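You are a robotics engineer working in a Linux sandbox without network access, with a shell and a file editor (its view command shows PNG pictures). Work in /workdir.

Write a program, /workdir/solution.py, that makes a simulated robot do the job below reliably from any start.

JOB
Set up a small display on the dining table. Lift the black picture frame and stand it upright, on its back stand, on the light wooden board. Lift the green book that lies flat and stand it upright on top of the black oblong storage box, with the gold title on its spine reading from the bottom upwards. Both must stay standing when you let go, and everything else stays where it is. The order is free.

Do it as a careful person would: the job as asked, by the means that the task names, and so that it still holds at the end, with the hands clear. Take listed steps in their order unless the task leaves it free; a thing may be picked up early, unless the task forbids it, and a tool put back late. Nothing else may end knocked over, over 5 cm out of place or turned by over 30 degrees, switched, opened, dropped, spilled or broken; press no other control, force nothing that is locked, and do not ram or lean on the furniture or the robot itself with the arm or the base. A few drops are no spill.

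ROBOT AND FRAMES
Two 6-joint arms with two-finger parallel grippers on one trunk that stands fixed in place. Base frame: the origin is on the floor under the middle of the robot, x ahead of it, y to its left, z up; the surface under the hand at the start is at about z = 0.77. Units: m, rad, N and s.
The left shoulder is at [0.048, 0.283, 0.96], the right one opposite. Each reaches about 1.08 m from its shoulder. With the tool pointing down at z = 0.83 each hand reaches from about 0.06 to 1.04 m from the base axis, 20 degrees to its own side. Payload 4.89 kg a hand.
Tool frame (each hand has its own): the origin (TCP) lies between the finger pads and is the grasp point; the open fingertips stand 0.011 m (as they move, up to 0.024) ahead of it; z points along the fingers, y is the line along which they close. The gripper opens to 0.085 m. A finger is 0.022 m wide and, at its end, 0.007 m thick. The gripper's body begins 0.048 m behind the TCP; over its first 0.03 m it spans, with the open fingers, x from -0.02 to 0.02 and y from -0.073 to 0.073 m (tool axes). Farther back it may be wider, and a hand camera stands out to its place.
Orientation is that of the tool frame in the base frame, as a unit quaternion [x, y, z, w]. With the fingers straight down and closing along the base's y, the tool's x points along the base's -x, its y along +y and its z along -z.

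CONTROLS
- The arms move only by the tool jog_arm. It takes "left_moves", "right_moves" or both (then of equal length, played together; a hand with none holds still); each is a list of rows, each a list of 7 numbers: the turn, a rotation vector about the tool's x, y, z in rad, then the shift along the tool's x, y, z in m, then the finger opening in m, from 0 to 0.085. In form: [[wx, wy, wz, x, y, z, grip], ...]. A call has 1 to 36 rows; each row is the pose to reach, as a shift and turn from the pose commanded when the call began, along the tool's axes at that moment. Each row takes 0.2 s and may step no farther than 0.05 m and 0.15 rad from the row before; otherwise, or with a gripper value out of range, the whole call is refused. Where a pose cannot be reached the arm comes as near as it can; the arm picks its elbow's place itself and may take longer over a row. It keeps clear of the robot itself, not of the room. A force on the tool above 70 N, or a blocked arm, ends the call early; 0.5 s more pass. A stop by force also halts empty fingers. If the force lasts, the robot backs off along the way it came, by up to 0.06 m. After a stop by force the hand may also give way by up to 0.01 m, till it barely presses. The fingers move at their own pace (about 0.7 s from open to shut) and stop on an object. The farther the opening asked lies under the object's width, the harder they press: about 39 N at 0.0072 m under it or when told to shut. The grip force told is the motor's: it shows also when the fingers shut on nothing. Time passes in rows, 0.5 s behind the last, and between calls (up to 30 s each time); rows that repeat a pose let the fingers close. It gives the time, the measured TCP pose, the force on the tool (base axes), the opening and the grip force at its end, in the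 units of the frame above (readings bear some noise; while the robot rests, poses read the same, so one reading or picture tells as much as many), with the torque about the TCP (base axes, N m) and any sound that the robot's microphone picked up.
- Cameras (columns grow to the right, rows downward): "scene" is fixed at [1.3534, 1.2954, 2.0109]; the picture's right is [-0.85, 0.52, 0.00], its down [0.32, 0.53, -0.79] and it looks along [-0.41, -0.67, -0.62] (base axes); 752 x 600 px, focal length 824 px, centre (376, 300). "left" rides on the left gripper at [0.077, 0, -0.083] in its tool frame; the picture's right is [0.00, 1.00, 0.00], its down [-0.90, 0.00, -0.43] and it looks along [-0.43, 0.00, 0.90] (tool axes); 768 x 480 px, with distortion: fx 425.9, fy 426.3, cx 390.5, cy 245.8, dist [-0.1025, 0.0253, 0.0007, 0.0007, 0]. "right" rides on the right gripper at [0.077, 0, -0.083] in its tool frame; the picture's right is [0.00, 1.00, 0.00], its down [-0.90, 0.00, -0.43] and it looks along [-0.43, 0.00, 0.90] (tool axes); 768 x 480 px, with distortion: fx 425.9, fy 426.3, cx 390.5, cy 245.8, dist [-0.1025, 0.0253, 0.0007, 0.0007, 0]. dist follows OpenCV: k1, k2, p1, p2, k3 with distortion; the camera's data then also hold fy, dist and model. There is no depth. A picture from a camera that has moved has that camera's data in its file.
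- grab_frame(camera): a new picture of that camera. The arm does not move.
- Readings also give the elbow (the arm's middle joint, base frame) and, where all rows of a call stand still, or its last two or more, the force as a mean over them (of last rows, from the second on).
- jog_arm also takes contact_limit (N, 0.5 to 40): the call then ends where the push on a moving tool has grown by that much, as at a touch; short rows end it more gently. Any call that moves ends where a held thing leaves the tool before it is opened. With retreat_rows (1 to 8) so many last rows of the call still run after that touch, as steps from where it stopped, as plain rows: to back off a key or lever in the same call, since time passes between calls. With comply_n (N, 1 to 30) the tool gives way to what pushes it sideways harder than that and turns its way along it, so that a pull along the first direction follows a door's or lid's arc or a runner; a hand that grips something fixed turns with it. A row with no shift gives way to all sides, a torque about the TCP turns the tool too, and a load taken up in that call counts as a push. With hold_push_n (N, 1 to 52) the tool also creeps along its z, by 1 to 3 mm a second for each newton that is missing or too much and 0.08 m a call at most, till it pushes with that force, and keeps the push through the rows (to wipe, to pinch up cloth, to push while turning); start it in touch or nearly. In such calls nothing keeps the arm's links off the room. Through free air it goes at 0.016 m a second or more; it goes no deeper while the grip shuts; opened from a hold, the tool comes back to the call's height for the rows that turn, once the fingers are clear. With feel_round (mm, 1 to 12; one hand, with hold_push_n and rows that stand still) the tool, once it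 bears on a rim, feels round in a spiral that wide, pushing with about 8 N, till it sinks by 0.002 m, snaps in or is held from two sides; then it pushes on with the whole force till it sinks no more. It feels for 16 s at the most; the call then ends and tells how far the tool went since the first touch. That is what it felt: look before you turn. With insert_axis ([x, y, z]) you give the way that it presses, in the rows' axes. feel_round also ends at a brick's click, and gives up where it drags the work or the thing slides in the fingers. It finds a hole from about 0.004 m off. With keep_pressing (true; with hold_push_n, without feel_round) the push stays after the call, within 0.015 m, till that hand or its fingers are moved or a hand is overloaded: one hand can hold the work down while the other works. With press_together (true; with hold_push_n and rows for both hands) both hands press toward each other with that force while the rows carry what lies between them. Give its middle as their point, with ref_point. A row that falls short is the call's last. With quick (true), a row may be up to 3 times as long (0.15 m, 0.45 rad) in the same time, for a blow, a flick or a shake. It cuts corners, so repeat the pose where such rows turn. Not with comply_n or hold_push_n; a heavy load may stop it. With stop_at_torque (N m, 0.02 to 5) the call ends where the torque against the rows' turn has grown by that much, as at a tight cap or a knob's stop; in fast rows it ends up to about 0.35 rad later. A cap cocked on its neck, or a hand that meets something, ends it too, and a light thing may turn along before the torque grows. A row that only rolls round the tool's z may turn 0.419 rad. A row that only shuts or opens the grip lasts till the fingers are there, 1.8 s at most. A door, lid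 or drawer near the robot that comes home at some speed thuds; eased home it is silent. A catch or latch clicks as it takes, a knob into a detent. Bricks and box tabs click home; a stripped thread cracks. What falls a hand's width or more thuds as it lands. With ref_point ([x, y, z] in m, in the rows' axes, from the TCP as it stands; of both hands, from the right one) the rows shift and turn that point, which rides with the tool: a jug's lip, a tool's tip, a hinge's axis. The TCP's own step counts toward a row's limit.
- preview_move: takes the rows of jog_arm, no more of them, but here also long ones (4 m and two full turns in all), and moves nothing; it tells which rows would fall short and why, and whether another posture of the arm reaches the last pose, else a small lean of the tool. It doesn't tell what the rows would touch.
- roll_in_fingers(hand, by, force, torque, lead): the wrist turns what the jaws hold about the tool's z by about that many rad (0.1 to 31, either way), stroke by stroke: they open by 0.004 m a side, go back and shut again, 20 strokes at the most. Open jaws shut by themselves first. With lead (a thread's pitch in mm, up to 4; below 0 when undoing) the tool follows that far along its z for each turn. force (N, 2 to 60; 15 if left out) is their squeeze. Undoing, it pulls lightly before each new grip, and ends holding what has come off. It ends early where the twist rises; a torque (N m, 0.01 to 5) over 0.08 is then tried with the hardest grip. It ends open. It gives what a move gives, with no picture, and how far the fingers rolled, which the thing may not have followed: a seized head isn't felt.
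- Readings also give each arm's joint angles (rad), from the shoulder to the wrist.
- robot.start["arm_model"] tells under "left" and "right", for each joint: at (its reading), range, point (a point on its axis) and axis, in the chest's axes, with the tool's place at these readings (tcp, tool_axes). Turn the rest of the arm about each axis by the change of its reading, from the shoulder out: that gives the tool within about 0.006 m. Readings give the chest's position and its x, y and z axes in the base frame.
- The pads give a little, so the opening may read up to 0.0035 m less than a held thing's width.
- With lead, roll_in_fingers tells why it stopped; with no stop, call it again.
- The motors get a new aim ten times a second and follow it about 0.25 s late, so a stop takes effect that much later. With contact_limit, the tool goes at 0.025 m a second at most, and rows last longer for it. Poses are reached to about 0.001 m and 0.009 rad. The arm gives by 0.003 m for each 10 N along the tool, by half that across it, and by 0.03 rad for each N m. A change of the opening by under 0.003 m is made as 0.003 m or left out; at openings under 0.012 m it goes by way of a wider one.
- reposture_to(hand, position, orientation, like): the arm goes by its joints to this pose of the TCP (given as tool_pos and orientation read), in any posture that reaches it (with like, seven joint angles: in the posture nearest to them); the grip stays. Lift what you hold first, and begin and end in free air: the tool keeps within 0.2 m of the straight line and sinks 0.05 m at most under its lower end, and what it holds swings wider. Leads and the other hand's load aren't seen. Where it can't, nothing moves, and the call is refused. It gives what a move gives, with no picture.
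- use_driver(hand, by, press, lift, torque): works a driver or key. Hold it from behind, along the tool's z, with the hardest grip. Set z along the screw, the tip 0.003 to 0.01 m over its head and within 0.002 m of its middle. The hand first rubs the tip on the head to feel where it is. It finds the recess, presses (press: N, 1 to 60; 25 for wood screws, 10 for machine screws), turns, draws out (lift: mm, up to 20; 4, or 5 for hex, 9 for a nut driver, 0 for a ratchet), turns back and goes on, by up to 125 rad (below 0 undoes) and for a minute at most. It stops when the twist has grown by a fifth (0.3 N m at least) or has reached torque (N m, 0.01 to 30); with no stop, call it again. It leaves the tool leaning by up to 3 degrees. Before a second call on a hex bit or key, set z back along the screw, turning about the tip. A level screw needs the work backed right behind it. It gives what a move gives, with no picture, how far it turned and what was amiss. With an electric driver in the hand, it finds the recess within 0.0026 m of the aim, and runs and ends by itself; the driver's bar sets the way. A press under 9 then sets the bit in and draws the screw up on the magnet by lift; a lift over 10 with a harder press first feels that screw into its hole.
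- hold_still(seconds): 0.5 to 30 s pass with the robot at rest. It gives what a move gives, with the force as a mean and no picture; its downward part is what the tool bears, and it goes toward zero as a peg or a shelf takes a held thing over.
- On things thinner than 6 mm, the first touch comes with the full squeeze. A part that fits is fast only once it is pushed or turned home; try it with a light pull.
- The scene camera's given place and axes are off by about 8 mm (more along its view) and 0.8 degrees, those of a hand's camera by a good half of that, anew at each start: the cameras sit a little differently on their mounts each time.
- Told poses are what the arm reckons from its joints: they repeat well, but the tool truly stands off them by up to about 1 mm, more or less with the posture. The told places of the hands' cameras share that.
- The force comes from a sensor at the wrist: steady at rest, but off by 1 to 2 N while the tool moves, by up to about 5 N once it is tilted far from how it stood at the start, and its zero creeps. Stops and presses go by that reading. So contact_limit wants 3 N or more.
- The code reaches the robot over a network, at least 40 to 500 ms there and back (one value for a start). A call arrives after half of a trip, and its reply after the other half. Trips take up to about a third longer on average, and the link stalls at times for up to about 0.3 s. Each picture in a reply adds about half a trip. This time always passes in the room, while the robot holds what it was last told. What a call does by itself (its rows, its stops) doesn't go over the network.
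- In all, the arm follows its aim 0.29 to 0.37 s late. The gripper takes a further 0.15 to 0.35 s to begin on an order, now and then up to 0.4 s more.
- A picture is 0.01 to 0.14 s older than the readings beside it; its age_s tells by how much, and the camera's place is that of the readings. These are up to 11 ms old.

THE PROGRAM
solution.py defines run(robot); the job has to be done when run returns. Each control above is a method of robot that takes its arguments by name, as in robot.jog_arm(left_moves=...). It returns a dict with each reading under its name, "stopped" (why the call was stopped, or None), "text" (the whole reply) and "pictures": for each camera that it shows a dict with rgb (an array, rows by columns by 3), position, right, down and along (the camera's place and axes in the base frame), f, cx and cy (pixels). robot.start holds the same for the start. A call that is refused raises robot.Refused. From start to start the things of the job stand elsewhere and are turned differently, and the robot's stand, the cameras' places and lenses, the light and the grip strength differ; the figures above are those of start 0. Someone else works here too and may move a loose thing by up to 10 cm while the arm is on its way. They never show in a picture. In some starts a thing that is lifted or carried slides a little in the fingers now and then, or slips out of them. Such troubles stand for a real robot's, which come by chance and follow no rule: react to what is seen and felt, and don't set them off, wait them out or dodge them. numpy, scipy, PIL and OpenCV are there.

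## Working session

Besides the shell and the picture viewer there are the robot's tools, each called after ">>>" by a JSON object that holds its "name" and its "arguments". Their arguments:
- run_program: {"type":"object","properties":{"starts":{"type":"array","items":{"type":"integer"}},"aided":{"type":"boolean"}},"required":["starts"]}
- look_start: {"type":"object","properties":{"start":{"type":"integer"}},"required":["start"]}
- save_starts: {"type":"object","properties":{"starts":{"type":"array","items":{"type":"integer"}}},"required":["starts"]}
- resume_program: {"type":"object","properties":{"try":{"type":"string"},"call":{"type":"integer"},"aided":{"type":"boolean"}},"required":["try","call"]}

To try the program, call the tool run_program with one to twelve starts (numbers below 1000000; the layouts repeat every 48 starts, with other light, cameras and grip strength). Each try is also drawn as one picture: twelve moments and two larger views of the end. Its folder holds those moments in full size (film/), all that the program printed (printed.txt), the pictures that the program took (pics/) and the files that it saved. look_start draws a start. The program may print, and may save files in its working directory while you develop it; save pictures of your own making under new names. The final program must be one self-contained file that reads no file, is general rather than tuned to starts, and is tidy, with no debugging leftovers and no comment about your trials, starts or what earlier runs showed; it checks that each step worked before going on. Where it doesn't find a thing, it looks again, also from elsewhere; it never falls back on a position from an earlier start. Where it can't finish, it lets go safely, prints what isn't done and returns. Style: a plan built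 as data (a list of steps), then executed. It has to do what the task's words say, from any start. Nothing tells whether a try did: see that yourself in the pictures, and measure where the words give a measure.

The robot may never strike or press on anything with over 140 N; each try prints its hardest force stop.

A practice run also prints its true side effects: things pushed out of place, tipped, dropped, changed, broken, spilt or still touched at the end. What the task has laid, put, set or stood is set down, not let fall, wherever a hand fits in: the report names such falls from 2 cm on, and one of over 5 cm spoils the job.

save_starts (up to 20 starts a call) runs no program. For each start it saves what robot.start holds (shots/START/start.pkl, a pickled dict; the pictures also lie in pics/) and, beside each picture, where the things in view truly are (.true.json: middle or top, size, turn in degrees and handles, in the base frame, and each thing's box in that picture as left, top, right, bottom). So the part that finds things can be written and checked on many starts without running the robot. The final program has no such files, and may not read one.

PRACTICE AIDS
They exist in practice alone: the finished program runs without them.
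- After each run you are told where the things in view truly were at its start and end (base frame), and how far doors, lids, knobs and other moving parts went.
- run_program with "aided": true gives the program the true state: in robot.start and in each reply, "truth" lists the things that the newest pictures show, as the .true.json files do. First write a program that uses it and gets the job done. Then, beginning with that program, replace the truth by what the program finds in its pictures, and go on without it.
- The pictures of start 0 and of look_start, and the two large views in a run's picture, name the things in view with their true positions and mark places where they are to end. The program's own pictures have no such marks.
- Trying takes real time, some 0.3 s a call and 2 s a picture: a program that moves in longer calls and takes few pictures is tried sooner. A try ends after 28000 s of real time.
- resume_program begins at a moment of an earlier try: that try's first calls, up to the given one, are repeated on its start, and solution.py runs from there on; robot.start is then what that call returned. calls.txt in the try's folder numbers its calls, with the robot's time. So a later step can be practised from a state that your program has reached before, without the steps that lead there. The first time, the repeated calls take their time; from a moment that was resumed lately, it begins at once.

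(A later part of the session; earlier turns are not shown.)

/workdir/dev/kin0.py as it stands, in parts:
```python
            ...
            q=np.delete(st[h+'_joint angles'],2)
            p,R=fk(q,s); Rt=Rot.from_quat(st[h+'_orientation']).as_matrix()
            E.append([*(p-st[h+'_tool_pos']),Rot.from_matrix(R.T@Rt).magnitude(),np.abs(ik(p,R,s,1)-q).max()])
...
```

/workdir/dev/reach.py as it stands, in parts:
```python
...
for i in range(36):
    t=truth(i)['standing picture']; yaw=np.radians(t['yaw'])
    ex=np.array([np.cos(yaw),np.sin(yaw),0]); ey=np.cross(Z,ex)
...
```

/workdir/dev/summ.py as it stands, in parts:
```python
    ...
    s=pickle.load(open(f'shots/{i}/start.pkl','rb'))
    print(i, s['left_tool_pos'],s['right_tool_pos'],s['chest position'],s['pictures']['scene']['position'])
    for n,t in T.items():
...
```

View /workdir/dev/v.png

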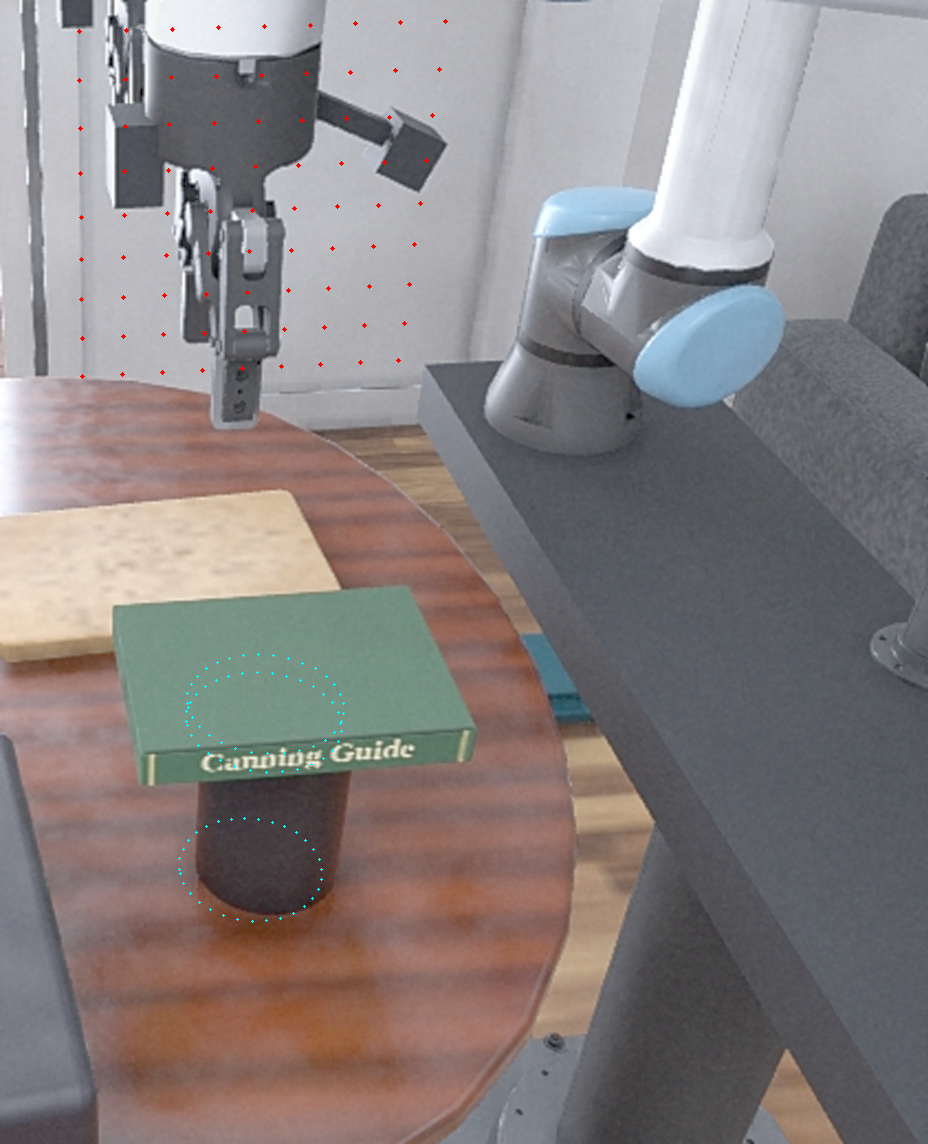

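```bash
cd /workdir; cat > dev/z2.py <<'E'
import pickle,numpy as np
def bp(i,uv,z):
    p=pickle.load(open(f'shots/{i}/start.pkl','rb'))['pictures']['scene']
    d=p['along']+p['right']*(uv[0]-p['cx'])/p['f']+p['down']*(uv[1]-p['cy'])/p['f']
    return np.round(p['position']+d*(z-p['position'][2])/d[2],3)
print('platform',bp(1,(829-752,243),0.7975),bp(1,(1277-752,213),0.7975),bp(0,(393,168),0.7975),bp(0,(667,385),0.7975),bp(5,(1714-1504,845-600),.7975),bp(5,(1725-1504,795-600),.7975))
print('pole',bp(1,(1055-752,182),0.7975),bp(5,(1907-1504,799-600),.7975),bp(0,(584,233),.7975))
print('counter',bp(0,(511,461),0.95),bp(0,(245,598),0.95),bp(0,(750,492),0.95),bp(10,(1310-752,1199-600),.95),bp(7,(1320-752,513),.95),bp(7,(1320-752,513),1.05),bp(0,(511,461),1.05),bp(6,(527,80),1.05),bp(6,(527,80),.95),bp(6,(583,127),.95),bp(6,(583,127),1.05))
print('bird',bp(0,(108,422),.77),bp(3,(135,450),.77),bp(4,(825-752,415),.77),bp(7,(962-752,398),.77),bp(12,(645,525),.77))
print('wall',bp(0,(347,185),0),bp(0,(410,230),0),bp(0,(190,228),0),bp(7,(1105-752,140),0),bp(7,(1055-752,105),0))
E
python3 dev/z2.py; mkdir -p dev/parts; cat > dev/parts/10_geometry.py <<'E'
import itertools
from collections import namedtuple

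import cv2
import numpy as np
from scipy.spatial.transform import Rotation

X, Y, UP = np.eye(3)
TABLE_Z = 0.77
OPEN = 0.085


# ---------------------------------------------------------------- geometry

def pose(rotation=np.eye(3), place=(0, 0, 0)):
    result = np.eye(4)
    result[:3, :3], result[:3, 3] = rotation, place
    return result


def shift(offset):
    return pose(place=offset)


def turn(axis, angle, about=(0, 0, 0)):
    rotation = Rotation.from_rotvec(np.asarray(axis, float) * angle).as_matrix()
    return pose(rotation, about - rotation @ about)


def inverse(p):
    return pose(p[:3, :3].T, -p[:3, :3].T @ p[:3, 3])


def apply(p, points):
    """Carry points (k, 3) by one pose or by a stack of poses."""
    return np.asarray(points, float) @ np.swapaxes(p[..., :3, :3], -1, -2) + p[..., None, :3, 3]


def unit(v):
    return v / np.maximum(np.linalg.norm(v, axis=-1, keepdims=True), 1e-12)


def rotvec(p):
    return Rotation.from_matrix(p[..., :3, :3]).as_rotvec()


def gap(a, b):
    """Distance and angle between two poses."""
    return np.linalg.norm(a[:3, 3] - b[:3, 3]), np.linalg.norm(rotvec(inverse(a) @ b))


def line(a, b, step=0.015, swing=0.06):
    """Poses from a (left out) straight to b."""
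    distance, angle = gap(a, b)
    count = max(1, int(np.ceil(max(distance / step, angle / swing))))
    t = np.arange(1, count + 1)[:, None] / count
    result = np.tile(np.eye(4), (count, 1, 1))
    result[:, :3, :3] = a[:3, :3] @ Rotation.from_rotvec(t * rotvec(inverse(a) @ b)).as_matrix()
    result[:, :3, 3] = a[:3, 3] + t * (b[:3, 3] - a[:3, 3])
    return result


def polyline(*poses):
    return np.concatenate([poses[0][None]] + [line(a, b) for a, b in zip(poses, poses[1:])])


class Block(namedtuple("Block", "pose half girth", defaults=(0.0,))):
    """A box, widened by girth round its own z: with no half width, a cylinder."""

    def distance(self, points):
        out = np.maximum(np.abs((points - self.pose[:3, 3]) @ self.pose[:3, :3]) - self.half, 0)
        return np.hypot(np.maximum(np.hypot(out[..., 0], out[..., 1]) - self.girth, 0), out[..., 2])

    def moved(self, p):
        return self._replace(pose=p @ self.pose)

    def corners(self):
        return apply(self.pose, np.array(list(itertools.product((-1, 1), repeat=3))) * self.half)

    def lattice(self, spacing=0.035):
        axes = [np.linspace(-h, h, int(np.ceil(2 * h / spacing)) + 1) for h in self.half]
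        return apply(self.pose, list(itertools.product(*axes)))


def block(low, high):
    low, high = np.array(low, float), np.array(high, float)
    return Block(shift((low + high) / 2), (high - low) / 2)

E
cat > dev/parts/20_arm.py <<'E'
# ---------------------------------------------------------------- the arms' shape and reach

ROBOT_STAND = [block((-0.12, -0.58, 0.7), (0.17, 0.58, 0.80)),
               Block(shift((-0.02, 0, 1.4)), np.array([0, 0, 0.7]), 0.04)]


def hand_spheres(opening):
    """Centres (tool frame) and radii of spheres that cover the gripper and its camera."""
    spheres = [(0, 0, z, 0.044) for z in (-0.20, -0.16, -0.122)]
    spheres += [(0.085, 0, -0.095, 0.022), (0.055, 0, -0.112, 0.014), (-0.044, 0, -0.107, 0.028),
                (0, 0, -0.07, 0.024)]
    for side in (-1, 1):
        spheres += [(0, side * 0.032, -0.075, 0.024), (0, side * (0.03 + 0.27 * opening), -0.062, 0.022),
                    (0, side * (0.012 + opening / 2), -0.034, 0.019),
                    (0, side * (0.006 + opening / 2), -0.012, 0.013),
                    (0, side * (0.003 + opening / 2), 0.008 - 0.09 * opening, 0.012)]
    spheres = np.array(spheres)
    return spheres[:, :3], spheres[:, 3]


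class Arm:
    """Closed-form kinematics of one arm. The right arm is worked out as a mirrored left one."""

    def __init__(self, name, start):
        model = start["arm_model"][name]
        points, axes, limits = (np.delete(np.array(model[key], float), 2, 0) for key in ("point", "axis", "range"))
        self.name = name
        self.mirror = np.array([1, 1 if name == "left" else -1, 1.0])
        self.base = (points[0] + start["chest position"]) * self.mirror
        self.low, self.high = limits[:, 0] + 0.04, limits[:, 1] - 0.04
        self.low[2] += 0.08
        self.upper = np.linalg.norm(np.cross(points[2] - points[1], axes[1]))
        self.fore = np.linalg.norm(np.cross(points[3] - points[2], axes[1]))
        self.inset = abs((points[4] - points[0]) @ axes[1])
        self.wrist = np.linalg.norm(points[5] - points[4] - ((points[5] - points[4]) @ axes[5]) * axes[5])
        self.hand = abs((model["tcp"] - points[4]) @ axes[5])

    def _chain(self, q):
        q1, q2, q3, q4, q5, q6 = np.atleast_2d(q).T[..., None]
        out, side = np.cos(q1) * X - np.sin(q1) * Y, np.sin(q1) * X + np.cos(q1) * Y
        pitch = q2 + q3 - q4
        along, across = np.cos(pitch) * out - np.sin(pitch) * UP, np.sin(pitch) * out + np.cos(pitch) * UP
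        elbow = self.base + self.upper * (np.sin(q2) * out + np.cos(q2) * UP)
        wrist = elbow + self.fore * (np.sin(q2 + q3) * out + np.cos(q2 + q3) * UP)
        centre = wrist - self.inset * side + self.wrist * along
        z = -np.cos(q5) * side - np.sin(q5) * across
        x = -np.cos(q6) * along + np.sin(q6) * np.cross(z, along)
        tool = np.tile(np.eye(4), (len(z), 1, 1))
        tool[:, :3, :3] = np.stack([x, np.cross(z, x), z], -1) * np.outer(self.mirror, self.mirror)
        tool[:, :3, 3] = (centre + self.hand * z) * self.mirror
        return tool, side, elbow, wrist, centre, along, z

    def tool(self, q):
        return self._chain(q)[0].reshape(np.shape(q)[:-1] + (4, 4))

    def joints(self, tools, bend):
        """Joint angles for a stack of tool poses, the wrist bent one way (+1) or the other; NaN out of reach."""
        rotation = tools[:, :3, :3] * np.outer(self.mirror, self.mirror)
        x, z = rotation[:, :, 0], rotation[:, :, 2]
        centre = tools[:, :3, 3] * self.mirror - self.hand * z - self.base
        with np.errstate(invalid="ignore", divide="ignore"):
            q1 = -np.arctan2(centre[:, 1], centre[:, 0]) - np.arcsin(self.inset / np.hypot(*centre[:, :2].T))
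            out = np.outer(np.cos(q1), X) - np.outer(np.sin(q1), Y)
            q5 = bend * np.arccos(np.clip(-(z * np.cross(UP, out)).sum(1), -1, 1))
            pitch = np.arctan2(-bend * (z * out).sum(1), -bend * z[:, 2])
            along = np.cos(pitch)[:, None] * out - np.outer(np.sin(pitch), UP)
            wrist = centre - self.wrist * along
            ahead, above = (wrist * out).sum(1), wrist[:, 2]
            q3 = np.arccos((ahead ** 2 + above ** 2 - self.upper ** 2 - self.fore ** 2) / (2 * self.upper * self.fore))
            q2 = np.arctan2(ahead, above) - np.arctan2(self.fore * np.sin(q3), self.upper + self.fore * np.cos(q3))
            q4 = (q2 + q3 - pitch - self.low[3]) % (2 * np.pi) + self.low[3]
            q6 = np.arctan2((x * np.cross(z, along)).sum(1), -(x * along).sum(1))
        q = np.stack([q1, q2, q3, q4, q5, q6], 1)
        q[~((q > self.low) & (q < self.high)).all(1)] = np.nan
        return q

    def spheres(self, q, opening):
        """Tool poses, and the centres, radii and link numbers of spheres that cover the arm."""
        tool, side, elbow, wrist, centre, along, z = self._chain(q)
        base = self.base + 0 * side
        capsules = [(0, base - 0.1 * UP, base + 0.015 * UP, 0.064, 3),
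                    (0, base - 0.05 * side, base - 0.155 * side, 0.062, 3),
                    (1, base - 0.138 * side, elbow - 0.138 * side, 0.052, 10),
                    (2, elbow - 0.147 * side, elbow - 0.01 * side, 0.058, 4),
                    (3, elbow - 0.007 * side, wrist - 0.007 * side, 0.042, 11),
                    (4, wrist + 0.013 * side, wrist - self.inset * side, 0.043, 5),
                    (4, centre - 0.115 * along, centre, 0.043, 4),
                    (5, centre - 0.02 * z, centre + 0.02 * z, 0.043, 2)]
        centres = [np.stack([a + t * (b - a) for t in np.linspace(0, 1, n)], 1) * self.mirror
                   for _, a, b, _, n in capsules]
        radii = [np.full(n, radius) for _, _, _, radius, n in capsules]
        links = [np.full(n, link) for link, _, _, _, n in capsules]
        on_hand, hand_radii = hand_spheres(opening)
        return (tool, np.concatenate(centres + [apply(tool, on_hand)], 1),
                np.concatenate(radii + [hand_radii]), np.concatenate(links + [np.full(len(on_hand), 6)]))


def sphere_gap(centres_a, radii_a, centres_b, radii_b):
    squares = ((centres_a ** 2).sum(-1)[..., :, None] + (centres_b ** 2).sum(-1)[..., None, :]
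               - 2 * centres_a @ np.swapaxes(centres_b, -1, -2))
    return (np.sqrt(np.maximum(squares, 0)) - radii_a[:, None] - radii_b).min((-1, -2))


class Space:
    """The room that one arm has among the obstacles and the other arm, with a load (tool-frame blocks) or none."""

    def __init__(self, arm, obstacles, other=None, opening=OPEN, load=(), rule=None):
        self.arm, self.obstacles, self.other = arm, list(obstacles) + ROBOT_STAND, other
        self.opening, self.rule = opening, rule
        self.load = np.concatenate([part.lattice() for part in load]) if load else None

    def clearance(self, q):
        """Least gap at each row of joint angles; -1 where they can't be had."""
        q = np.atleast_2d(q)
        result = np.full(len(q), -1.0)
        valid = ~np.isnan(q).any(1)
        if valid.any():
            result[valid] = self._clearance(q[valid])
        return result

    def _clearance(self, q):
        tool, centres, radii, links = self.arm.spheres(q, self.opening)
        if self.load is not None:
            centres = np.concatenate([centres, apply(tool, self.load)], 1)
            radii = np.concatenate([radii, np.zeros(len(self.load))])
            links = np.concatenate([links, np.full(len(self.load), 7)])
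        moving, moving_radii = centres[:, links > 0], radii[links > 0]
        gaps = [(moving[..., 2] - moving_radii - TABLE_Z).min(1)]
        gaps += [(obstacle.distance(moving) - moving_radii).min(1) for obstacle in self.obstacles]
        for far, near in ((links >= 4, links <= 1), (links >= 6, (links == 2) | (links == 3)), (links == 7, links == 4)):
            if far.any():
                gaps.append(sphere_gap(centres[:, far], radii[far], centres[:, near], radii[near]))
        if self.other is not None:
            gaps.append(sphere_gap(moving, moving_radii, *self.other) - 0.02)
        if self.rule is not None:
            gaps.append(np.where(self.rule(tool), 1.0, -1.0))
        return np.min(gaps, 0)

    def follows(self, tools, bend, margin):
        """Joint angles along a run of tool poses, or None if the arm can't follow it smoothly and clear of all."""
        q = self.arm.joints(tools, bend)
        if np.isnan(q).any() or (np.abs(q[:, 4]) < 0.25).any() or (np.abs(np.diff(q, axis=0)) > 0.4).any():
            return None
        return q if self.clearance(q).min() >= margin else None

    def free(self, a, b, margin):
        count = int(np.abs(b - a).max() / 0.04) + 2
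        q = np.linspace(a, b, count)
        return self.clearance(q[::5]).min() >= margin and self.clearance(q).min() >= margin

    def route(self, a, b, margin=0.03, tries=1500):
        """Joint-space corners of a free way from a to b (two trees grown toward each other), or None."""
        margin = min(margin, self.clearance([a, b]).min() - 0.003)
        if self.free(a, b, margin):
            return [a, b]
        rng = np.random.default_rng(0)
        low = np.maximum(np.minimum(a, b) - 0.8, self.arm.low)
        high = np.minimum(np.maximum(a, b) + 0.8, self.arm.high)
        trees = [[[a]], [[b]]]
        for count in range(tries):
            grown, other = trees[count % 2], trees[1 - count % 2]
            aim = rng.uniform(low, high) if rng.random() < 0.5 else a + rng.random() * (b - a) + rng.normal(0, 0.4, 6)
            aim = np.clip(aim, low, high)
            way = min(grown, key=lambda w: np.linalg.norm(w[-1] - aim))
            new = way[-1] + (aim - way[-1]) * min(1, 0.6 / np.linalg.norm(aim - way[-1]))
            if not self.free(way[-1], new, margin):
                continue
            grown.append(way + [new])
            rest = min(other, key=lambda w: np.linalg.norm(w[-1] - new))
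            if self.free(new, rest[-1], margin):
                whole = grown[-1] + rest[::-1]
                return self._shortened(whole[::-1] if count % 2 else whole, margin, rng)
        return None

    def _shortened(self, corners, margin, rng):
        for _ in range(40):
            if len(corners) < 3:
                break
            i, j = sorted(rng.choice(len(corners) - 1, 2, replace=False))
            a = corners[i] + rng.random() * (corners[i + 1] - corners[i])
            b = corners[j] + rng.random() * (corners[j + 1] - corners[j])
            if self.free(a, b, margin):
                corners = corners[:i + 1] + [a, b] + corners[j + 1:]
        kept = [0]
        while kept[-1] < len(corners) - 1:
            i = kept[-1]
            kept.append(next((j for j in range(len(corners) - 1, i + 1, -1)
                              if self.free(corners[i], corners[j], margin)), i + 1))
        return [corners[i] for i in kept]

E
cat > dev/t1.py <<'E'
import sys,pickle; sys.path.insert(0,'dev')
exec(open('dev/parts/10_geometry.py').read()+open('dev/parts/20_arm.py').read())
np.set_printoptions(precision=3,suppress=True,linewidth=170)
st=pickle.load(open('shots/0/start.pkl','rb'))
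for h in ('left','right'):
    A=Arm(h,st); print(A.base,A.upper,A.fore,A.inset,A.wrist,A.hand)
    q=np.delete(st[h+'_joint angles'],2); T=A.tool(q); print(T[:3,3],st[h+'_tool_pos'],A.joints(T[None],1)-q)
A=Arm('left',st)
for bx,by in ((0.47,0.13),(0.47,0.23),(0.52,0.18),(0.57,0.23)):
  print('book',bx,by)
  can=Block(shift((bx,by,0.845)),np.array([0,0,0.075]),0.05)
  S=Space(A,[can])
  for phi in (-35,-20,0,20,35):
    for sg in (1,-1):
      z=np.array([np.cos(np.radians(phi)),-np.sin(np.radians(phi)),0]); y=sg*UP
      G=pose(np.stack([np.cross(y,z),y,z],1),(bx-0.08,by,0.933))
      q=A.joints(np.array([G,G@shift((0,0,-0.06))]),-1)
      if sg*phi>=0: print('  ',phi,sg,q[0],S.clearance(q),Space(A,[]).clearance(q))
E
python3 dev/t1.py
```

```text
platform [ 0.127 -0.555  0.798] [0.172 0.544 0.798] [ 0.162 -0.542  0.797] [0.172 0.547 0.797] [ 0.212 -0.533  0.798] [-0.053 -0.566  0.798]
pole [-0.101 -0.001  0.798] [-0.041 -0.005  0.798] [-0.081  0.022  0.797]
counter [0.68  0.632 0.95 ] [1.165 0.632 0.95 ] [0.394 0.885 0.95 ] [0.605 0.659 0.95 ] [0.755 0.659 0.95 ] [0.791 0.642 1.05 ] [0.744 0.695 1.05 ] [0.505 0.89  1.05 ] [0.432 1.163 0.95 ] [0.652 0.923 0.95 ] [0.691 0.687 1.05 ]
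bird [1.205 0.005 0.77 ] [ 1.195 -0.081  0.77 ] [ 1.366 -0.114  0.77 ] [ 1.14  -0.048  0.77 ] [ 1.007 -0.013  0.77 ]
wall [-0.343 -1.725  0.   ] [-0.384 -1.238  0.   ] [ 0.441 -1.765  0.   ] [-0.324 -1.314  0.   ] [-0.298 -1.796  0.   ]
[0.06 0.42 0.96] 0.4250057585147582 0.3919867866878889 0.13403942 0.10001587942756301 0.24198099
[0.504 0.246 1.195] [0.504, 0.2454, 1.1946] [[0. 0. 0. 0. 0. 0.]]
[0.06 0.42 0.96] 0.4250206399697169 0.39205027644606094 0.13403104999999998 0.10000981687244932 0.24211146
[ 0.526 -0.194  1.184] [0.5258, -0.1934, 1.185] [[ 0. -0. -0. -0.  0.  0.]]
book 0.47 0.13
   -35 -1 [nan nan nan nan nan nan] [-1. -1.] [-1. -1.]
   -20 -1 [ 0.948  0.349  2.205  0.984 -2.868 -1.571] [ 0.018 -1.   ] [ 0.018 -1.   ]
   0 1 [ 0.818  0.197  2.443  1.069 -2.389  1.571] [0.018 0.036] [0.047 0.036]
   0 -1 [ 0.818  0.197  2.443  1.069 -2.389 -1.571] [0.018 0.036] [0.047 0.036]
   20 1 [ 0.492  0.036  2.648  1.114 -1.714  1.571] [0.018 0.017] [0.067 0.017]
   35 1 [ 0.121 -0.059  2.74   1.111 -1.081  1.571] [ 0.018 -1.   ] [ 0.031 -1.   ]
book 0.47 0.23
   -35 -1 [nan nan nan nan nan nan] [-1. -1.] [-1. -1.]
   -20 -1 [ 0.733  0.174  2.476  1.079 -2.653 -1.571] [0.018 0.018] [0.031 0.018]
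   0 1 [ 0.442 -0.028  2.713  1.114 -2.013  1.571] [0.018 0.02 ] [0.041 0.02 ]
   0 -1 [ 0.442 -0.028  2.713  1.114 -2.013 -1.571] [0.018 0.02 ] [0.041 0.02 ]
   20 1 [nan nan nan nan nan nan] [-1. -1.] [-1. -1.]
   35 1 [nan nan nan nan nan nan] [-1. -1.] [-1. -1.]
book 0.52 0.18
   -35 -1 [nan nan nan nan nan nan] [-1. -1.] [-1. -1.]
   -20 -1 [ 0.744  0.297  2.29   1.017 -2.664 -1.571] [0.018 0.021] [0.03  0.021]
   0 1 [ 0.543  0.144  2.517  1.09  -2.114  1.571] [0.018 0.054] [0.063 0.054]
   0 -1 [ 0.543  0.144  2.517  1.09  -2.114 -1.571] [0.018 0.054] [0.063 0.054]
   20 1 [ 0.142  0.002  2.684  1.115 -1.363  1.571] [ 0.018 -1.   ] [ 0.053 -1.   ]
   35 1 [-0.193 -0.033  2.717  1.114 -0.767  1.571] [ 0.018 -1.   ] [ 0.044 -1.   ]
book 0.57 0.23
   -35 -1 [ 0.617  0.376  2.16   0.965 -2.799 -1.571] [ 0.018 -1.   ] [ 0.023 -1.   ]
   -20 -1 [ 0.526  0.266  2.339  1.035 -2.446 -1.571] [0.018 0.034] [0.043 0.034]
   0 1 [ 0.265  0.123  2.544  1.097 -1.836  1.571] [0.018 0.065] [0.072 0.065]
   0 -1 [ 0.265  0.123  2.544  1.097 -1.836 -1.571] [0.018 0.065] [0.072 0.065]
   20 1 [-0.138  0.031  2.654  1.114 -1.083  1.571] [ 0.018 -1.   ] [ 0.067 -1.   ]
   35 1 [-0.383  0.052  2.63   1.112 -0.577  1.571] [0.018 0.019] [0.083 0.019]
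```

```bash
cd /workdir; sed -i 's/block((-0.12, -0.58, 0.7), (0.17, 0.58, 0.80))/block((-0.14, -0.58, 0.7), (0.2, 0.58, 0.80))/; s/shift((-0.02, 0, 1.4))/shift((-0.07, 0, 1.4))/' dev/parts/20_arm.py
cat > dev/exp1.py <<'E'
import time
np.set_printoptions(precision=3,suppress=True,linewidth=170)
class R:
    def __init__(s,robot): s.r=robot; s.last=robot.start; s.grip={'left':OPEN,'right':OPEN}
    def tool(s,h): return pose(Rotation.from_quat(s.last[h+'_orientation']).as_matrix(),s.last[h+'_tool_pos'])
    def q(s,h): return np.delete(s.last[h+'_joint angles'],2)
    def rows(s,h,poses):
        rel=inverse(s.tool(h))@np.array(poses)
        return [[*map(float,rotvec(p)),*map(float,p[:3,3]),s.grip[h]] for p in rel]
    def show(s,h,tag):
        l=s.last; print(tag,l['clock'],l['stopped'],'p',l[h+'_tool_pos'],'F',l[h+'_force'],'T',l[h+'_wrist_torque'],'w',l[h+'_gripper_width'],l[h+'_grasp_force'],'q',s.q(h),list(l.get('pictures',{})))
    def jog(s,h,poses,tag='',**k):
        for i in range(0,len(poses),36):
            s.last=s.r.jog_arm(**{h+'_moves':s.rows(h,poses[i:i+36])},**k); s.show(h,tag)
            if s.last['stopped']: break
    def to(s,h,P,tag='',step=0.03,**k): s.jog(h,line(s.tool(h),P,step,0.12),tag,**k)
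    def setgrip(s,h,w):
        s.grip[h]=w; s.jog(h,[s.tool(h)]*3,'grip')
    def repost(s,h,A,q):
        T=A.tool(q)
        s.last=s.r.reposture_to(hand=h,position=T[:3,3].tolist(),orientation=Rotation.from_matrix(T[:3,:3]).as_quat().tolist(),like=np.insert(q,2,0).tolist()); s.show(h,'repost')
    def hold(s,h):
        s.last=s.r.hold_still(seconds=0.6); s.show(h,'hold')
def tr(rep,n):
    return next(t for t in rep['truth'] if t['name']==n)
def run(robot):
    st=robot.start; r=R(robot); print(type(st['truth']),st['truth'])
    AL,AR=Arm('left',st),Arm('right',st)
    f=tr(st,'standing picture'); F=shift(f['centre'][:2]+[TABLE_Z])@turn(UP,np.radians(f['yaw']))@shift((0,-0.05,0))
    b=tr(st,'wooden board'); bk=tr(st,'book'); bx=tr(st,'black storage box')
    h='right'
    ex,ey=F[:3,0],F[:3,1]
    G=pose(np.stack([np.cross(ey,-UP),ey,-UP],1),F[:3,3]+0.31*UP)
    rep=robot.preview_move(right_moves=r.rows(h,[shift((0.6,0,0))@r.tool(h)])); print({k:v for k,v in rep.items()})
    rep=robot.preview_move(right_moves=r.rows(h,[shift((0.1,0,0))@r.tool(h)])); print({k:v for k,v in rep.items()})
    r.to(h,shift((0,0,0.1))@r.tool(h),'up'); print(r.last['text']); print(list(r.last))
    r.to(h,shift((0,0,0.1))@G,'pre')
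    rep=robot.grab_frame(camera='right'); print(rep['text'],list(rep))
    r.to(h,G,'down'); r.hold(h); r.setgrip(h,0.0); r.hold(h)
    r.to(h,shift((0,0,0.04))@G,'lift',0.015); r.hold(h); print(r.last['text'])
    robot.grab_frame(camera='right')
    Fb=shift(b['centre'][:2]+[0.79])@turn(UP,np.radians(b['yaw']+180))@shift((0,-0.05,0))
    P=Fb@inverse(F)@G
    r.to(h,shift((0,0,0.02))@P,'carry',0.02); r.hold(h)
    r.to(h,shift((0,0,-0.01))@P,'lower',0.005,contact_limit=4); print(r.last['text']); r.hold(h)
    r.setgrip(h,OPEN); r.to(h,shift((0,0,0.15))@P,'away')
    h='left'
    c=np.array(bk['centre']); G=pose(np.stack([np.cross(UP,X),UP,X],1),c-0.08*X)
    pre=G@shift((0,0,-0.05))
    obs=[Block(shift(c),np.array([0.1,0.075,0.013])),Block(shift((c[0],c[1],0.845)),np.array([0,0,0.075]),0.05),Block(shift(bx['centre'])@turn(UP,np.radians(bx['yaw'])),np.array(bx['size'])/2),block((-0.145,-0.011,0),(0.145,0.011,0.33)).moved(Fb)]
    _,cs,rs,_=AR.spheres(r.q('right'),OPEN)
    S=Space(AL,obs,(cs[0],rs))
    qg=AL.joints((shift((0,0,0.12))@pre)[None],-1)[0]
    t=time.time(); way=S.route(r.q(h),qg); print(time.time()-t,np.array(way))
    for a,bq in zip(way,way[1:]):
        n=int(np.abs(bq-a).max()/0.08)+1
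        r.jog(h,AL.tool(np.linspace(a,bq,n+1)[1:]),'route'); print('want',bq); print(r.last['text'] if r.last['stopped'] else '')
    if np.abs(r.q(h)-qg).max()>0.1: r.repost(h,AL,qg); print(r.last['text'])
    r.to(h,pre,'pre'); robot.grab_frame(camera='left'); robot.grab_frame(camera='scene')
    r.to(h,G,'in',0.015); r.hold(h); r.setgrip(h,0.0); r.hold(h)
    r.to(h,shift((0,0,0.04))@G,'lift',0.015); r.hold(h); robot.grab_frame(camera='left')
    r.to(h,shift((0,0,0.25))@G,'lift',0.02); r.hold(h)
    P=pose(np.stack([np.cross(Y,-UP),Y,-UP],1),(0.6,0.25,1.2))
    r.repost(h,AL,AL.joints(P[None],1)[0]); print(r.last['text']); r.hold(h); robot.grab_frame(camera='left')
    P[:3,3]=bx['centre'][0]-0.02,bx['centre'][1],0.895+0.18
    r.to(h,shift((0,0,0.025))@P,'carry',0.02); r.hold(h)
    r.to(h,shift((0,0,-0.01))@P,'lower',0.005,contact_limit=4); r.hold(h)
    r.setgrip(h,OPEN); r.to(h,shift((-0.03,0,0.07))@P,'away'); r.hold(h)
E
cat dev/parts/10_geometry.py dev/parts/20_arm.py dev/exp1.py > solution.py
```

```text
(no output)
```

>>> {"name": "run_program", "arguments": {"starts": [5], "aided": true}}

```text
start 5: the program crashed; ended at 53 s after 33 calls; force stops 0; side effects: book h15 is still touched; picture: runs/003_start5/film.png
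truly, at the start (base frame, m): standing picture middle [0.77, -0.437, 0.935], turned -83.0 degrees; board top [0.458, -0.156, 0.79], turned 163.0 degrees; book middle [0.52, 0.18, 0.933], turned -179.0 degrees; black storage box middle [0.803, 0.229, 0.832], turned 107.0 degrees; tea canister middle [0.52, 0.18, 0.837], turned 180.0 degrees; wooden board middle [0.458, -0.156, 0.78], turned 163.0 degrees
truly, at the end (base frame, m): standing picture middle [0.457, -0.157, 0.955], turned -17.0 degrees; board top [0.458, -0.156, 0.79], turned 163.0 degrees; book middle [0.521, 0.179, 1.183], turned 172.0 degrees; black storage box middle [0.803, 0.229, 0.832], turned 107.0 degrees; tea canister lid middle [0.52, 0.18, 0.913], turned 180.0 degrees; tea canister middle [0.52, 0.18, 0.837], turned 180.0 degrees
 [0.05, 0.11, -0.08] w 0.0853 0.0 q [ 0.66  -0.264  2.423  0.592 -2.227  1.566] []
want [ 0.668 -0.257  2.418  0.59  -2.238  1.571]

pre 39.5 None p [0.3894, 0.1798, 0.9321] F [-0.8, 1.1, -0.3] T [0.05, -0.02, -0.2] w 0.0853 0.1 q [ 0.67   0.099  2.576  1.1   -2.243  1.573] []
in 41.3 None p [0.44, 0.1798, 0.9333] F [-1.3, 1.1, 0.0] T [0.04, 0.01, -0.21] w 0.0853 0.2 q [ 0.546  0.148  2.517  1.098 -2.121  1.574] []
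hold 42.5 None p [0.44, 0.1796, 0.9332] F [-1.2, 0.9, -0.1] T [0.04, -0.01, -0.17] w 0.0853 0.1 q [ 0.548  0.148  2.515  1.096 -2.122  1.574] []
grip 44.8 None p [0.4399, 0.1796, 0.9331] F [-1.2, 1.0, 0.3] T [0.03, 0.01, -0.18] w 0.0258 33.4 q [ 0.548  0.15   2.517  1.1   -2.122  1.573] []
hold 46.0 None p [0.4399, 0.1796, 0.9331] F [-1.0, 1.1, 0.2] T [0.05, -0.03, -0.17] w 0.0258 33.2 q [ 0.548  0.15   2.517  1.1   -2.122  1.573] []
lift 47.4 None p [0.4402, 0.1805, 0.9721] F [-1.1, 0.0, -5.9] T [0.04, 0.32, -0.06] w 0.0258 32.7 q [ 0.545  0.012  2.478  0.916 -2.119  1.574] []
hold 48.5 None p [0.4402, 0.1804, 0.9722] F [-1.5, 0.3, -5.7] T [0.04, 0.37, -0.09] w 0.0258 32.6 q [ 0.545  0.014  2.478  0.92  -2.117  1.574] []
lift 51.6 None p [0.4408, 0.1792, 1.1836] F [-1.2, 0.4, -5.4] T [0.04, 0.39, -0.11] w 0.0258 33.0 q [ 0.548 -0.335  2.105  0.195 -2.121  1.574] []
hold 52.8 None p [0.4408, 0.1792, 1.1836] F [-1.1, 0.6, -5.7] T [0.04, 0.37, -0.12] w 0.0258 32.7 q [ 0.548 -0.335  2.105  0.197 -2.121  1.574] []
Traceback (most recent call last):
  File "solution.py", line 342, in run
    r.repost(h,AL,AL.joints(P[None],1)[0]); print(r.last['text']); r.hold(h); robot.grab_frame(camera='left')
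    ~~~~~~~~^^^^^^^^^^^^^^^^^^^^^^^^^^^^^^
  File "solution.py", line 299, in repost
    s.last=s.r.reposture_to(hand=h,position=T[:3,3].tolist(),orientation=Rotation.from_matrix(T[:3,:3]).as_quat().tolist(),like=np.insert(q,2,0).tolist()); s.show(h,'repost')
           ~~~~~~~~~~~~~~~~^^^^^^^^^^^^^^^^^^^^^^^^^^^^^^^^^^^^^^^^^^^^^^^^^^^^^^^^^^^^^^^^^^^^^^^^^^^^^^^^^^^^^^^^^^^^^^^^^^^^^^^^^^^^^^^^^^^^^^^^^^^^^^^
Refused: it found no way there; nothing moved
```

```bash
cd /workdir; ls runs/003_start5 runs/003_start5/*/ | head -50; head -c 9000 runs/003_start5/printed.txt | grep -v "joint angles\|_elbow\|chest" | cut -c1-900; head -20 runs/003_start5/calls.txt
```

```text
runs/003_start5:
calls.txt
film
film.png
pics
printed.txt
solution.py

runs/003_start5/film/:
00_0s.png
01_5s.png
02_11s.png
03_18s.png
04_25s.png
05_32s.png
06_32s.png
07_38s.png
08_40s.png
09_45s.png
10_52s.png
11_53s.png

runs/003_start5/pics/:
000_left.json
000_left.png
000_right.json
000_right.png
000_scene.json
000_scene.png
006_right.json
006_right.png
014_right.json
014_right.png
028_left.json
028_left.png
029_scene.json
029_scene.png
037_left.json
037_left.png
<class 'list'> [{'name': 'standing picture', 'centre': [0.77, -0.437, 0.935], 'size': [0.29, 0.122, 0.33], 'yaw': -83.0, 'tilt': 0, 'foot_top_z': [0.77, 1.1]}, {'name': 'board', 'top': [0.458, -0.156, 0.79], 'size': [0.276, 0.18], 'yaw': 163.0}, {'name': 'book', 'centre': [0.52, 0.18, 0.933], 'size': [0.026, 0.15, 0.2], 'yaw': -179.0, 'tilt': 90, 'foot_top_z': [0.92, 0.946]}, {'name': 'black storage box', 'centre': [0.803, 0.229, 0.832], 'size': [0.29, 0.24, 0.125], 'yaw': 107.0, 'tilt': 0, 'foot_top_z': [0.77, 0.895]}, {'name': 'tea canister', 'centre': [0.52, 0.18, 0.837], 'size': [0.1, 0.1, 0.135], 'yaw': 180.0, 'tilt': 0, 'foot_top_z':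 [0.77, 0.905]}, {'name': 'wooden board', 'centre': [0.458, -0.156, 0.78], 'size': [0.3, 0.2, 0.02], 'yaw': 163.0, 'tilt': 0, 'foot_top_z': [0.77, 0.79]}]
{'stopped': None, 'text': 'right hand would fall short: row 1 (row 1: joint 3 at its end (1 is at the shoulder); short by 0.282 m and 0.0 rad; no clear posture reaches the last pose from here)', 'right hand would fall short': 'row 1 (row 1: joint 3 at its end (1 is at the shoulder); short by 0.282 m and 0.0 rad; no clear posture reaches the last pose from here)', 'truth': [{'name': 'standing picture', 'centre': [0.77, -0.437, 0.935], 'size': [0.29, 0.122, 0.33], 'yaw': -83.0, 'tilt': 0, 'foot_top_z': [0.77, 1.1]}, {'name': 'board', 'top': [0.458, -0.156, 0.79], 'size': [0.276, 0.18], 'yaw': 163.0}, {'name': 'book', 'centre': [0.52, 0.18, 0.933], 'size': [0.026, 0.15, 0.2], 'yaw': -179.0, 'tilt': 90, 'foot_top_z': [0.92, 0.946]}, {'name': 'black storage box', 'centre': [0.803, 0.229, 0.832], 'size': [0.29, 0.24, 0.125], 'yaw': 107.0, 'tilt': 0, 'foot_top_z': [0.77, 0.895]}, {'name': 'tea 
{'stopped': None, 'text': 'every row is in reach', 'every row is in reach': '', 'truth': [{'name': 'standing picture', 'centre': [0.77, -0.437, 0.935], 'size': [0.29, 0.122, 0.33], 'yaw': -83.0, 'tilt': 0, 'foot_top_z': [0.77, 1.1]}, {'name': 'board', 'top': [0.458, -0.156, 0.79], 'size': [0.276, 0.18], 'yaw': 163.0}, {'name': 'book', 'centre': [0.52, 0.18, 0.933], 'size': [0.026, 0.15, 0.2], 'yaw': -179.0, 'tilt': 90, 'foot_top_z': [0.92, 0.946]}, {'name': 'black storage box', 'centre': [0.803, 0.229, 0.832], 'size': [0.29, 0.24, 0.125], 'yaw': 107.0, 'tilt': 0, 'foot_top_z': [0.77, 0.895]}, {'name': 'tea canister', 'centre': [0.52, 0.18, 0.837], 'size': [0.1, 0.1, 0.135], 'yaw': 180.0, 'tilt': 0, 'foot_top_z': [0.77, 0.905]}, {'name':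 'wooden board', 'centre': [0.458, -0.156, 0.78], 'size': [0.3, 0.2, 0.02], 'yaw': 163.0, 'tilt': 0, 'foot_top_z': [0.77, 0.79]}], 'pictures': {}}
up 1.7 None p [0.5644, -0.348, 1.2143] F [0.2, 0.5, -0.1] T [-0.08, 0.02, 0.0] w 0.0853 0.1 q [-0.124  0.014  1.374  1.389  1.571 -0.122] []
clock: 1.7
left_tool_pos: [0.5685, 0.2269, 1.171]
left_orientation: [0.0, 1.0, 0.0, 0.0]
left_force: [-0.2, -0.2, 0.1]
left_wrist_torque: [0.03, -0.04, 0.0]
left_gripper_width: 0.0853
left_grasp_force: 0.1
right_tool_pos: [0.5644, -0.348, 1.2143]
right_orientation: [0.001, 1.0, 0.0, 0.0]
right_force: [0.2, 0.5, -0.1]
right_wrist_torque: [-0.08, 0.02, 0.0]
right_gripper_width: 0.0853
right_grasp_force: 0.1
right joints allow a turn about the tool's z of: [3.142, -2.793]
pre 5.2 None p [0.7215, -0.443, 1.1802] F [0.2, 0.0, 0.0] T [-0.03, 0.02, 0.01] w 0.0853 0.1 q [-0.239  0.391  1.002  1.393  1.571  1.21 ] []
taken ['stopped', 'text', 'taken', 'truth', 'pictures']
down 6.8 None p [0.72, -0.4433, 1.0801] F [0.1, 0.3, 0.0] T [-0.05, 0.01, 0.01] w 0.0853 0.0 q [-0.239  0.375  1.281  1.658  1.571  1.208] []
hold 8.0 None p [0.7201, -0.4433, 1.0801] F [0.1, 0.1, -0.4] T [-0.02, 0.01, 0.02] w 0.0853 0.0 q [-0.239  0.375  1.281  1.658  1.571  1.208] []
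grip 10.1 None p [0.7202, -0.4433, 1.08] F [0.2, 0.4, -0.1] T [-0.06, -0.04, -0.01] w 0.0221 32.9 q [-0.239  0.375  1.283  1.66   1.571  1.21 ] []
hold 11.3 None p [0.7202, -0.4433, 1.08] F [0.3, 0.4, -0.3] T [-0.06, 0.03, -0.01] w 0.0221 33.3 q [-0.239  0.375  1.283  1.66   1.571  1.21 ] []
lift 12.6 None p [0.7206, -0.4432, 1.1198] F [0.0, 0.9, -7.3] T [-0.15, 0.02, 0.0] w 0.0221 32.6 q [-0.239  0.375  1.178  1.552  1.571  1.21 ] []
hold 13.8 None p [0.7207, -0.4432, 1.1198] F [0.1, 0.7, -7.5] T [-0.11, 0.04, 0.0] w 0.0221 32.5 q [-0.239  0.375  1.178  1.552  1.571  1.21 ] []
clock: 13.8
left_tool_pos: [0.5686, 0.2268, 1.171]
left_orientation: [0.0, 1.0, 0.0, 0.0]
left_force: [-0.2, -0.1, -0.5]
left_mean force: [-0.07, -0.2, -0.46]
left_wrist_torque: [0.03, -0.03, 0.01]
left_gripper_width: 0.0853
left_grasp_force: 0.1
right_tool_pos: [0.7207, -0.4432, 1.1198]
right_orientation: [0.663, 0.749, -0.001, -0.001]
right_force: [0.1, 0.7, -7.5]
right_mean force: [0.14, 0.8, -7.36]
right_wrist_torque: [-0.11, 0.04, 0.0]
right_gripper_width: 0.0221
right_grasp_force: 32.5
carry 18.5 None p [0.4423, -0.2038, 1.1195] F [0.7, -0.1, -7.1] T [0.0, 0.09, 0.0] w 0.0221 32.8 q [ 0.206 -0.173  1.785  1.611  1.573  0.501] []
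hold 19.6 None p [0.4426, -0.2041, 1.1199] F [0.6, -0.4, -6.8] T [0.05, 0.07, -0.01] w 0.0221 32.9 q [ 0.204 -0.173  1.785  1.611  1.573  0.501] []
lower 21.5 stopped in row 6 (right hand): the force on the tool changed by as much as was asked; the commanded pose now lies on the row's line, as far along as the tool got p [0.443, -0.2044, 1.1001] F [-0.2, 0.6, -5.6] T [0.02, -0.08, 0.05] w 0.0221 32.4 q [ 0.202 -0.171  1.834  1.665  1.571  0.499] []
clock: 21.5
left_tool_pos: [0.5686, 0.2269, 1.171]
left_orientation: [0.0, 1.0, 0.0, 0.0]
left_force: [0.1, 0.0, -0.3]
left_wrist_torque: [0.0, 0.03, 0.0]
left_gripper_width: 0.0853
left_grasp_force: 0.0
right_tool_pos: [0.443, -0.2044, 1.1001]
right_orientation: [0.147, 0.989, 0.0, 0.0]
right_force: [-0.2, 0.6, -5.6]
right_wrist_torque: [0.02, -0.08, 0.05]
right_gripper_width: 0.0221
right_grasp_force: 32.4
right joints allow a turn about the tool's z of: [2.443, -3.491]
stopped in row 6 (right hand): the force on the tool changed by as much as was asked; the commanded pose now lies on the row's line, as far along as the tool got
hold 22.7 None p [0.4429, -0.2041, 1.1004] F [-0.1, 0.3, -6.5] T [-0.1, 0.01, 0.01] w 0.0221 32.7 q [ 0.206 -0.168  1.833  1.663  1.573  0.501] []
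grip 24.8 None p [0.443, -0.2042, 1.1008] F [-0.4, 0.2, -0.2] T [-0.04, -0.06, 0.01] w 0.0853 0.0 q [ 0.204 -0.169  1.833  1.665  1.573  0.501] []
away 26.5 None p [0.4433, -0.2041, 1.2496] F [0.2, 0.0, 0.1] T [-0.01, 0.01, 0.0] w 0.0853 0.0 q [ 0.204 -0.136  1.421  1.288  1.573  0.499] []
0.21155953407287598 [[ 0.113  0.086  1.41   1.496  1.571  0.113]
 [ 0.45  -0.095  1.928  1.024 -0.425  0.958]
 [ 0.668 -0.257  2.418  0.59  -2.238  1.571]]
route 32.5 None p [0.3372, -0.1078, 1.278] F [1.5, -0.9, 0.9] T [0.16, -0.02, -0.23] w 0.0853 0.1 q [ 0.45  -0.096  1.929  1.025 -0.426  0.958] []
want [ 0.45  -0.095  1.928  1.024 -0.425  0.958]

route 37.8 None p [0.3905, 0.1805, 1.0543] F [-0.8, 0.2, 0.7] T [0.05, 0.11, -0.08] w 0.0853 0.0 q [ 0.66  -0.264  2.423  0.592 -2.227  1.566] []
want [ 0.668 -0.257  2.418  0.59  -2.238  1.571]

pre 39.5 None p [0.3894, 0.1798, 0.9321] F [-0.8, 1.1, -0.3] T [0.05, -0.02, -0.2] w 0.0853 0.1 q [ 0.67   0.099  2.576  1.1   -2.243  1.573] []
in 41.3 None p [0.44, 0.1798, 0.9333] F [-1.3, 1.1, 0.0] T [0.04, 0.01, -0.21] w 0.0853 0.2 q [ 0.546  0.148  2.517  1.098 -2.121  1.574] []
hold 42.5 None p [0.44, 
1 0.1 s preview_move
2 0.2 s preview_move
3 1.7 s jog_arm
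4 5.2 s jog_arm
5 5.2 s grab_frame
6 6.8 s jog_arm
7 8.0 s hold_still
8 10.1 s jog_arm
9 11.3 s hold_still
10 12.6 s jog_arm
11 13.8 s hold_still
12 13.9 s grab_frame
13 18.5 s jog_arm
14 19.6 s hold_still
15 21.5 s jog_arm
16 22.7 s hold_still
17 24.8 s jog_arm
18 26.5 s jog_arm
19 32.5 s jog_arm
20 37.8 s jog_arm
```

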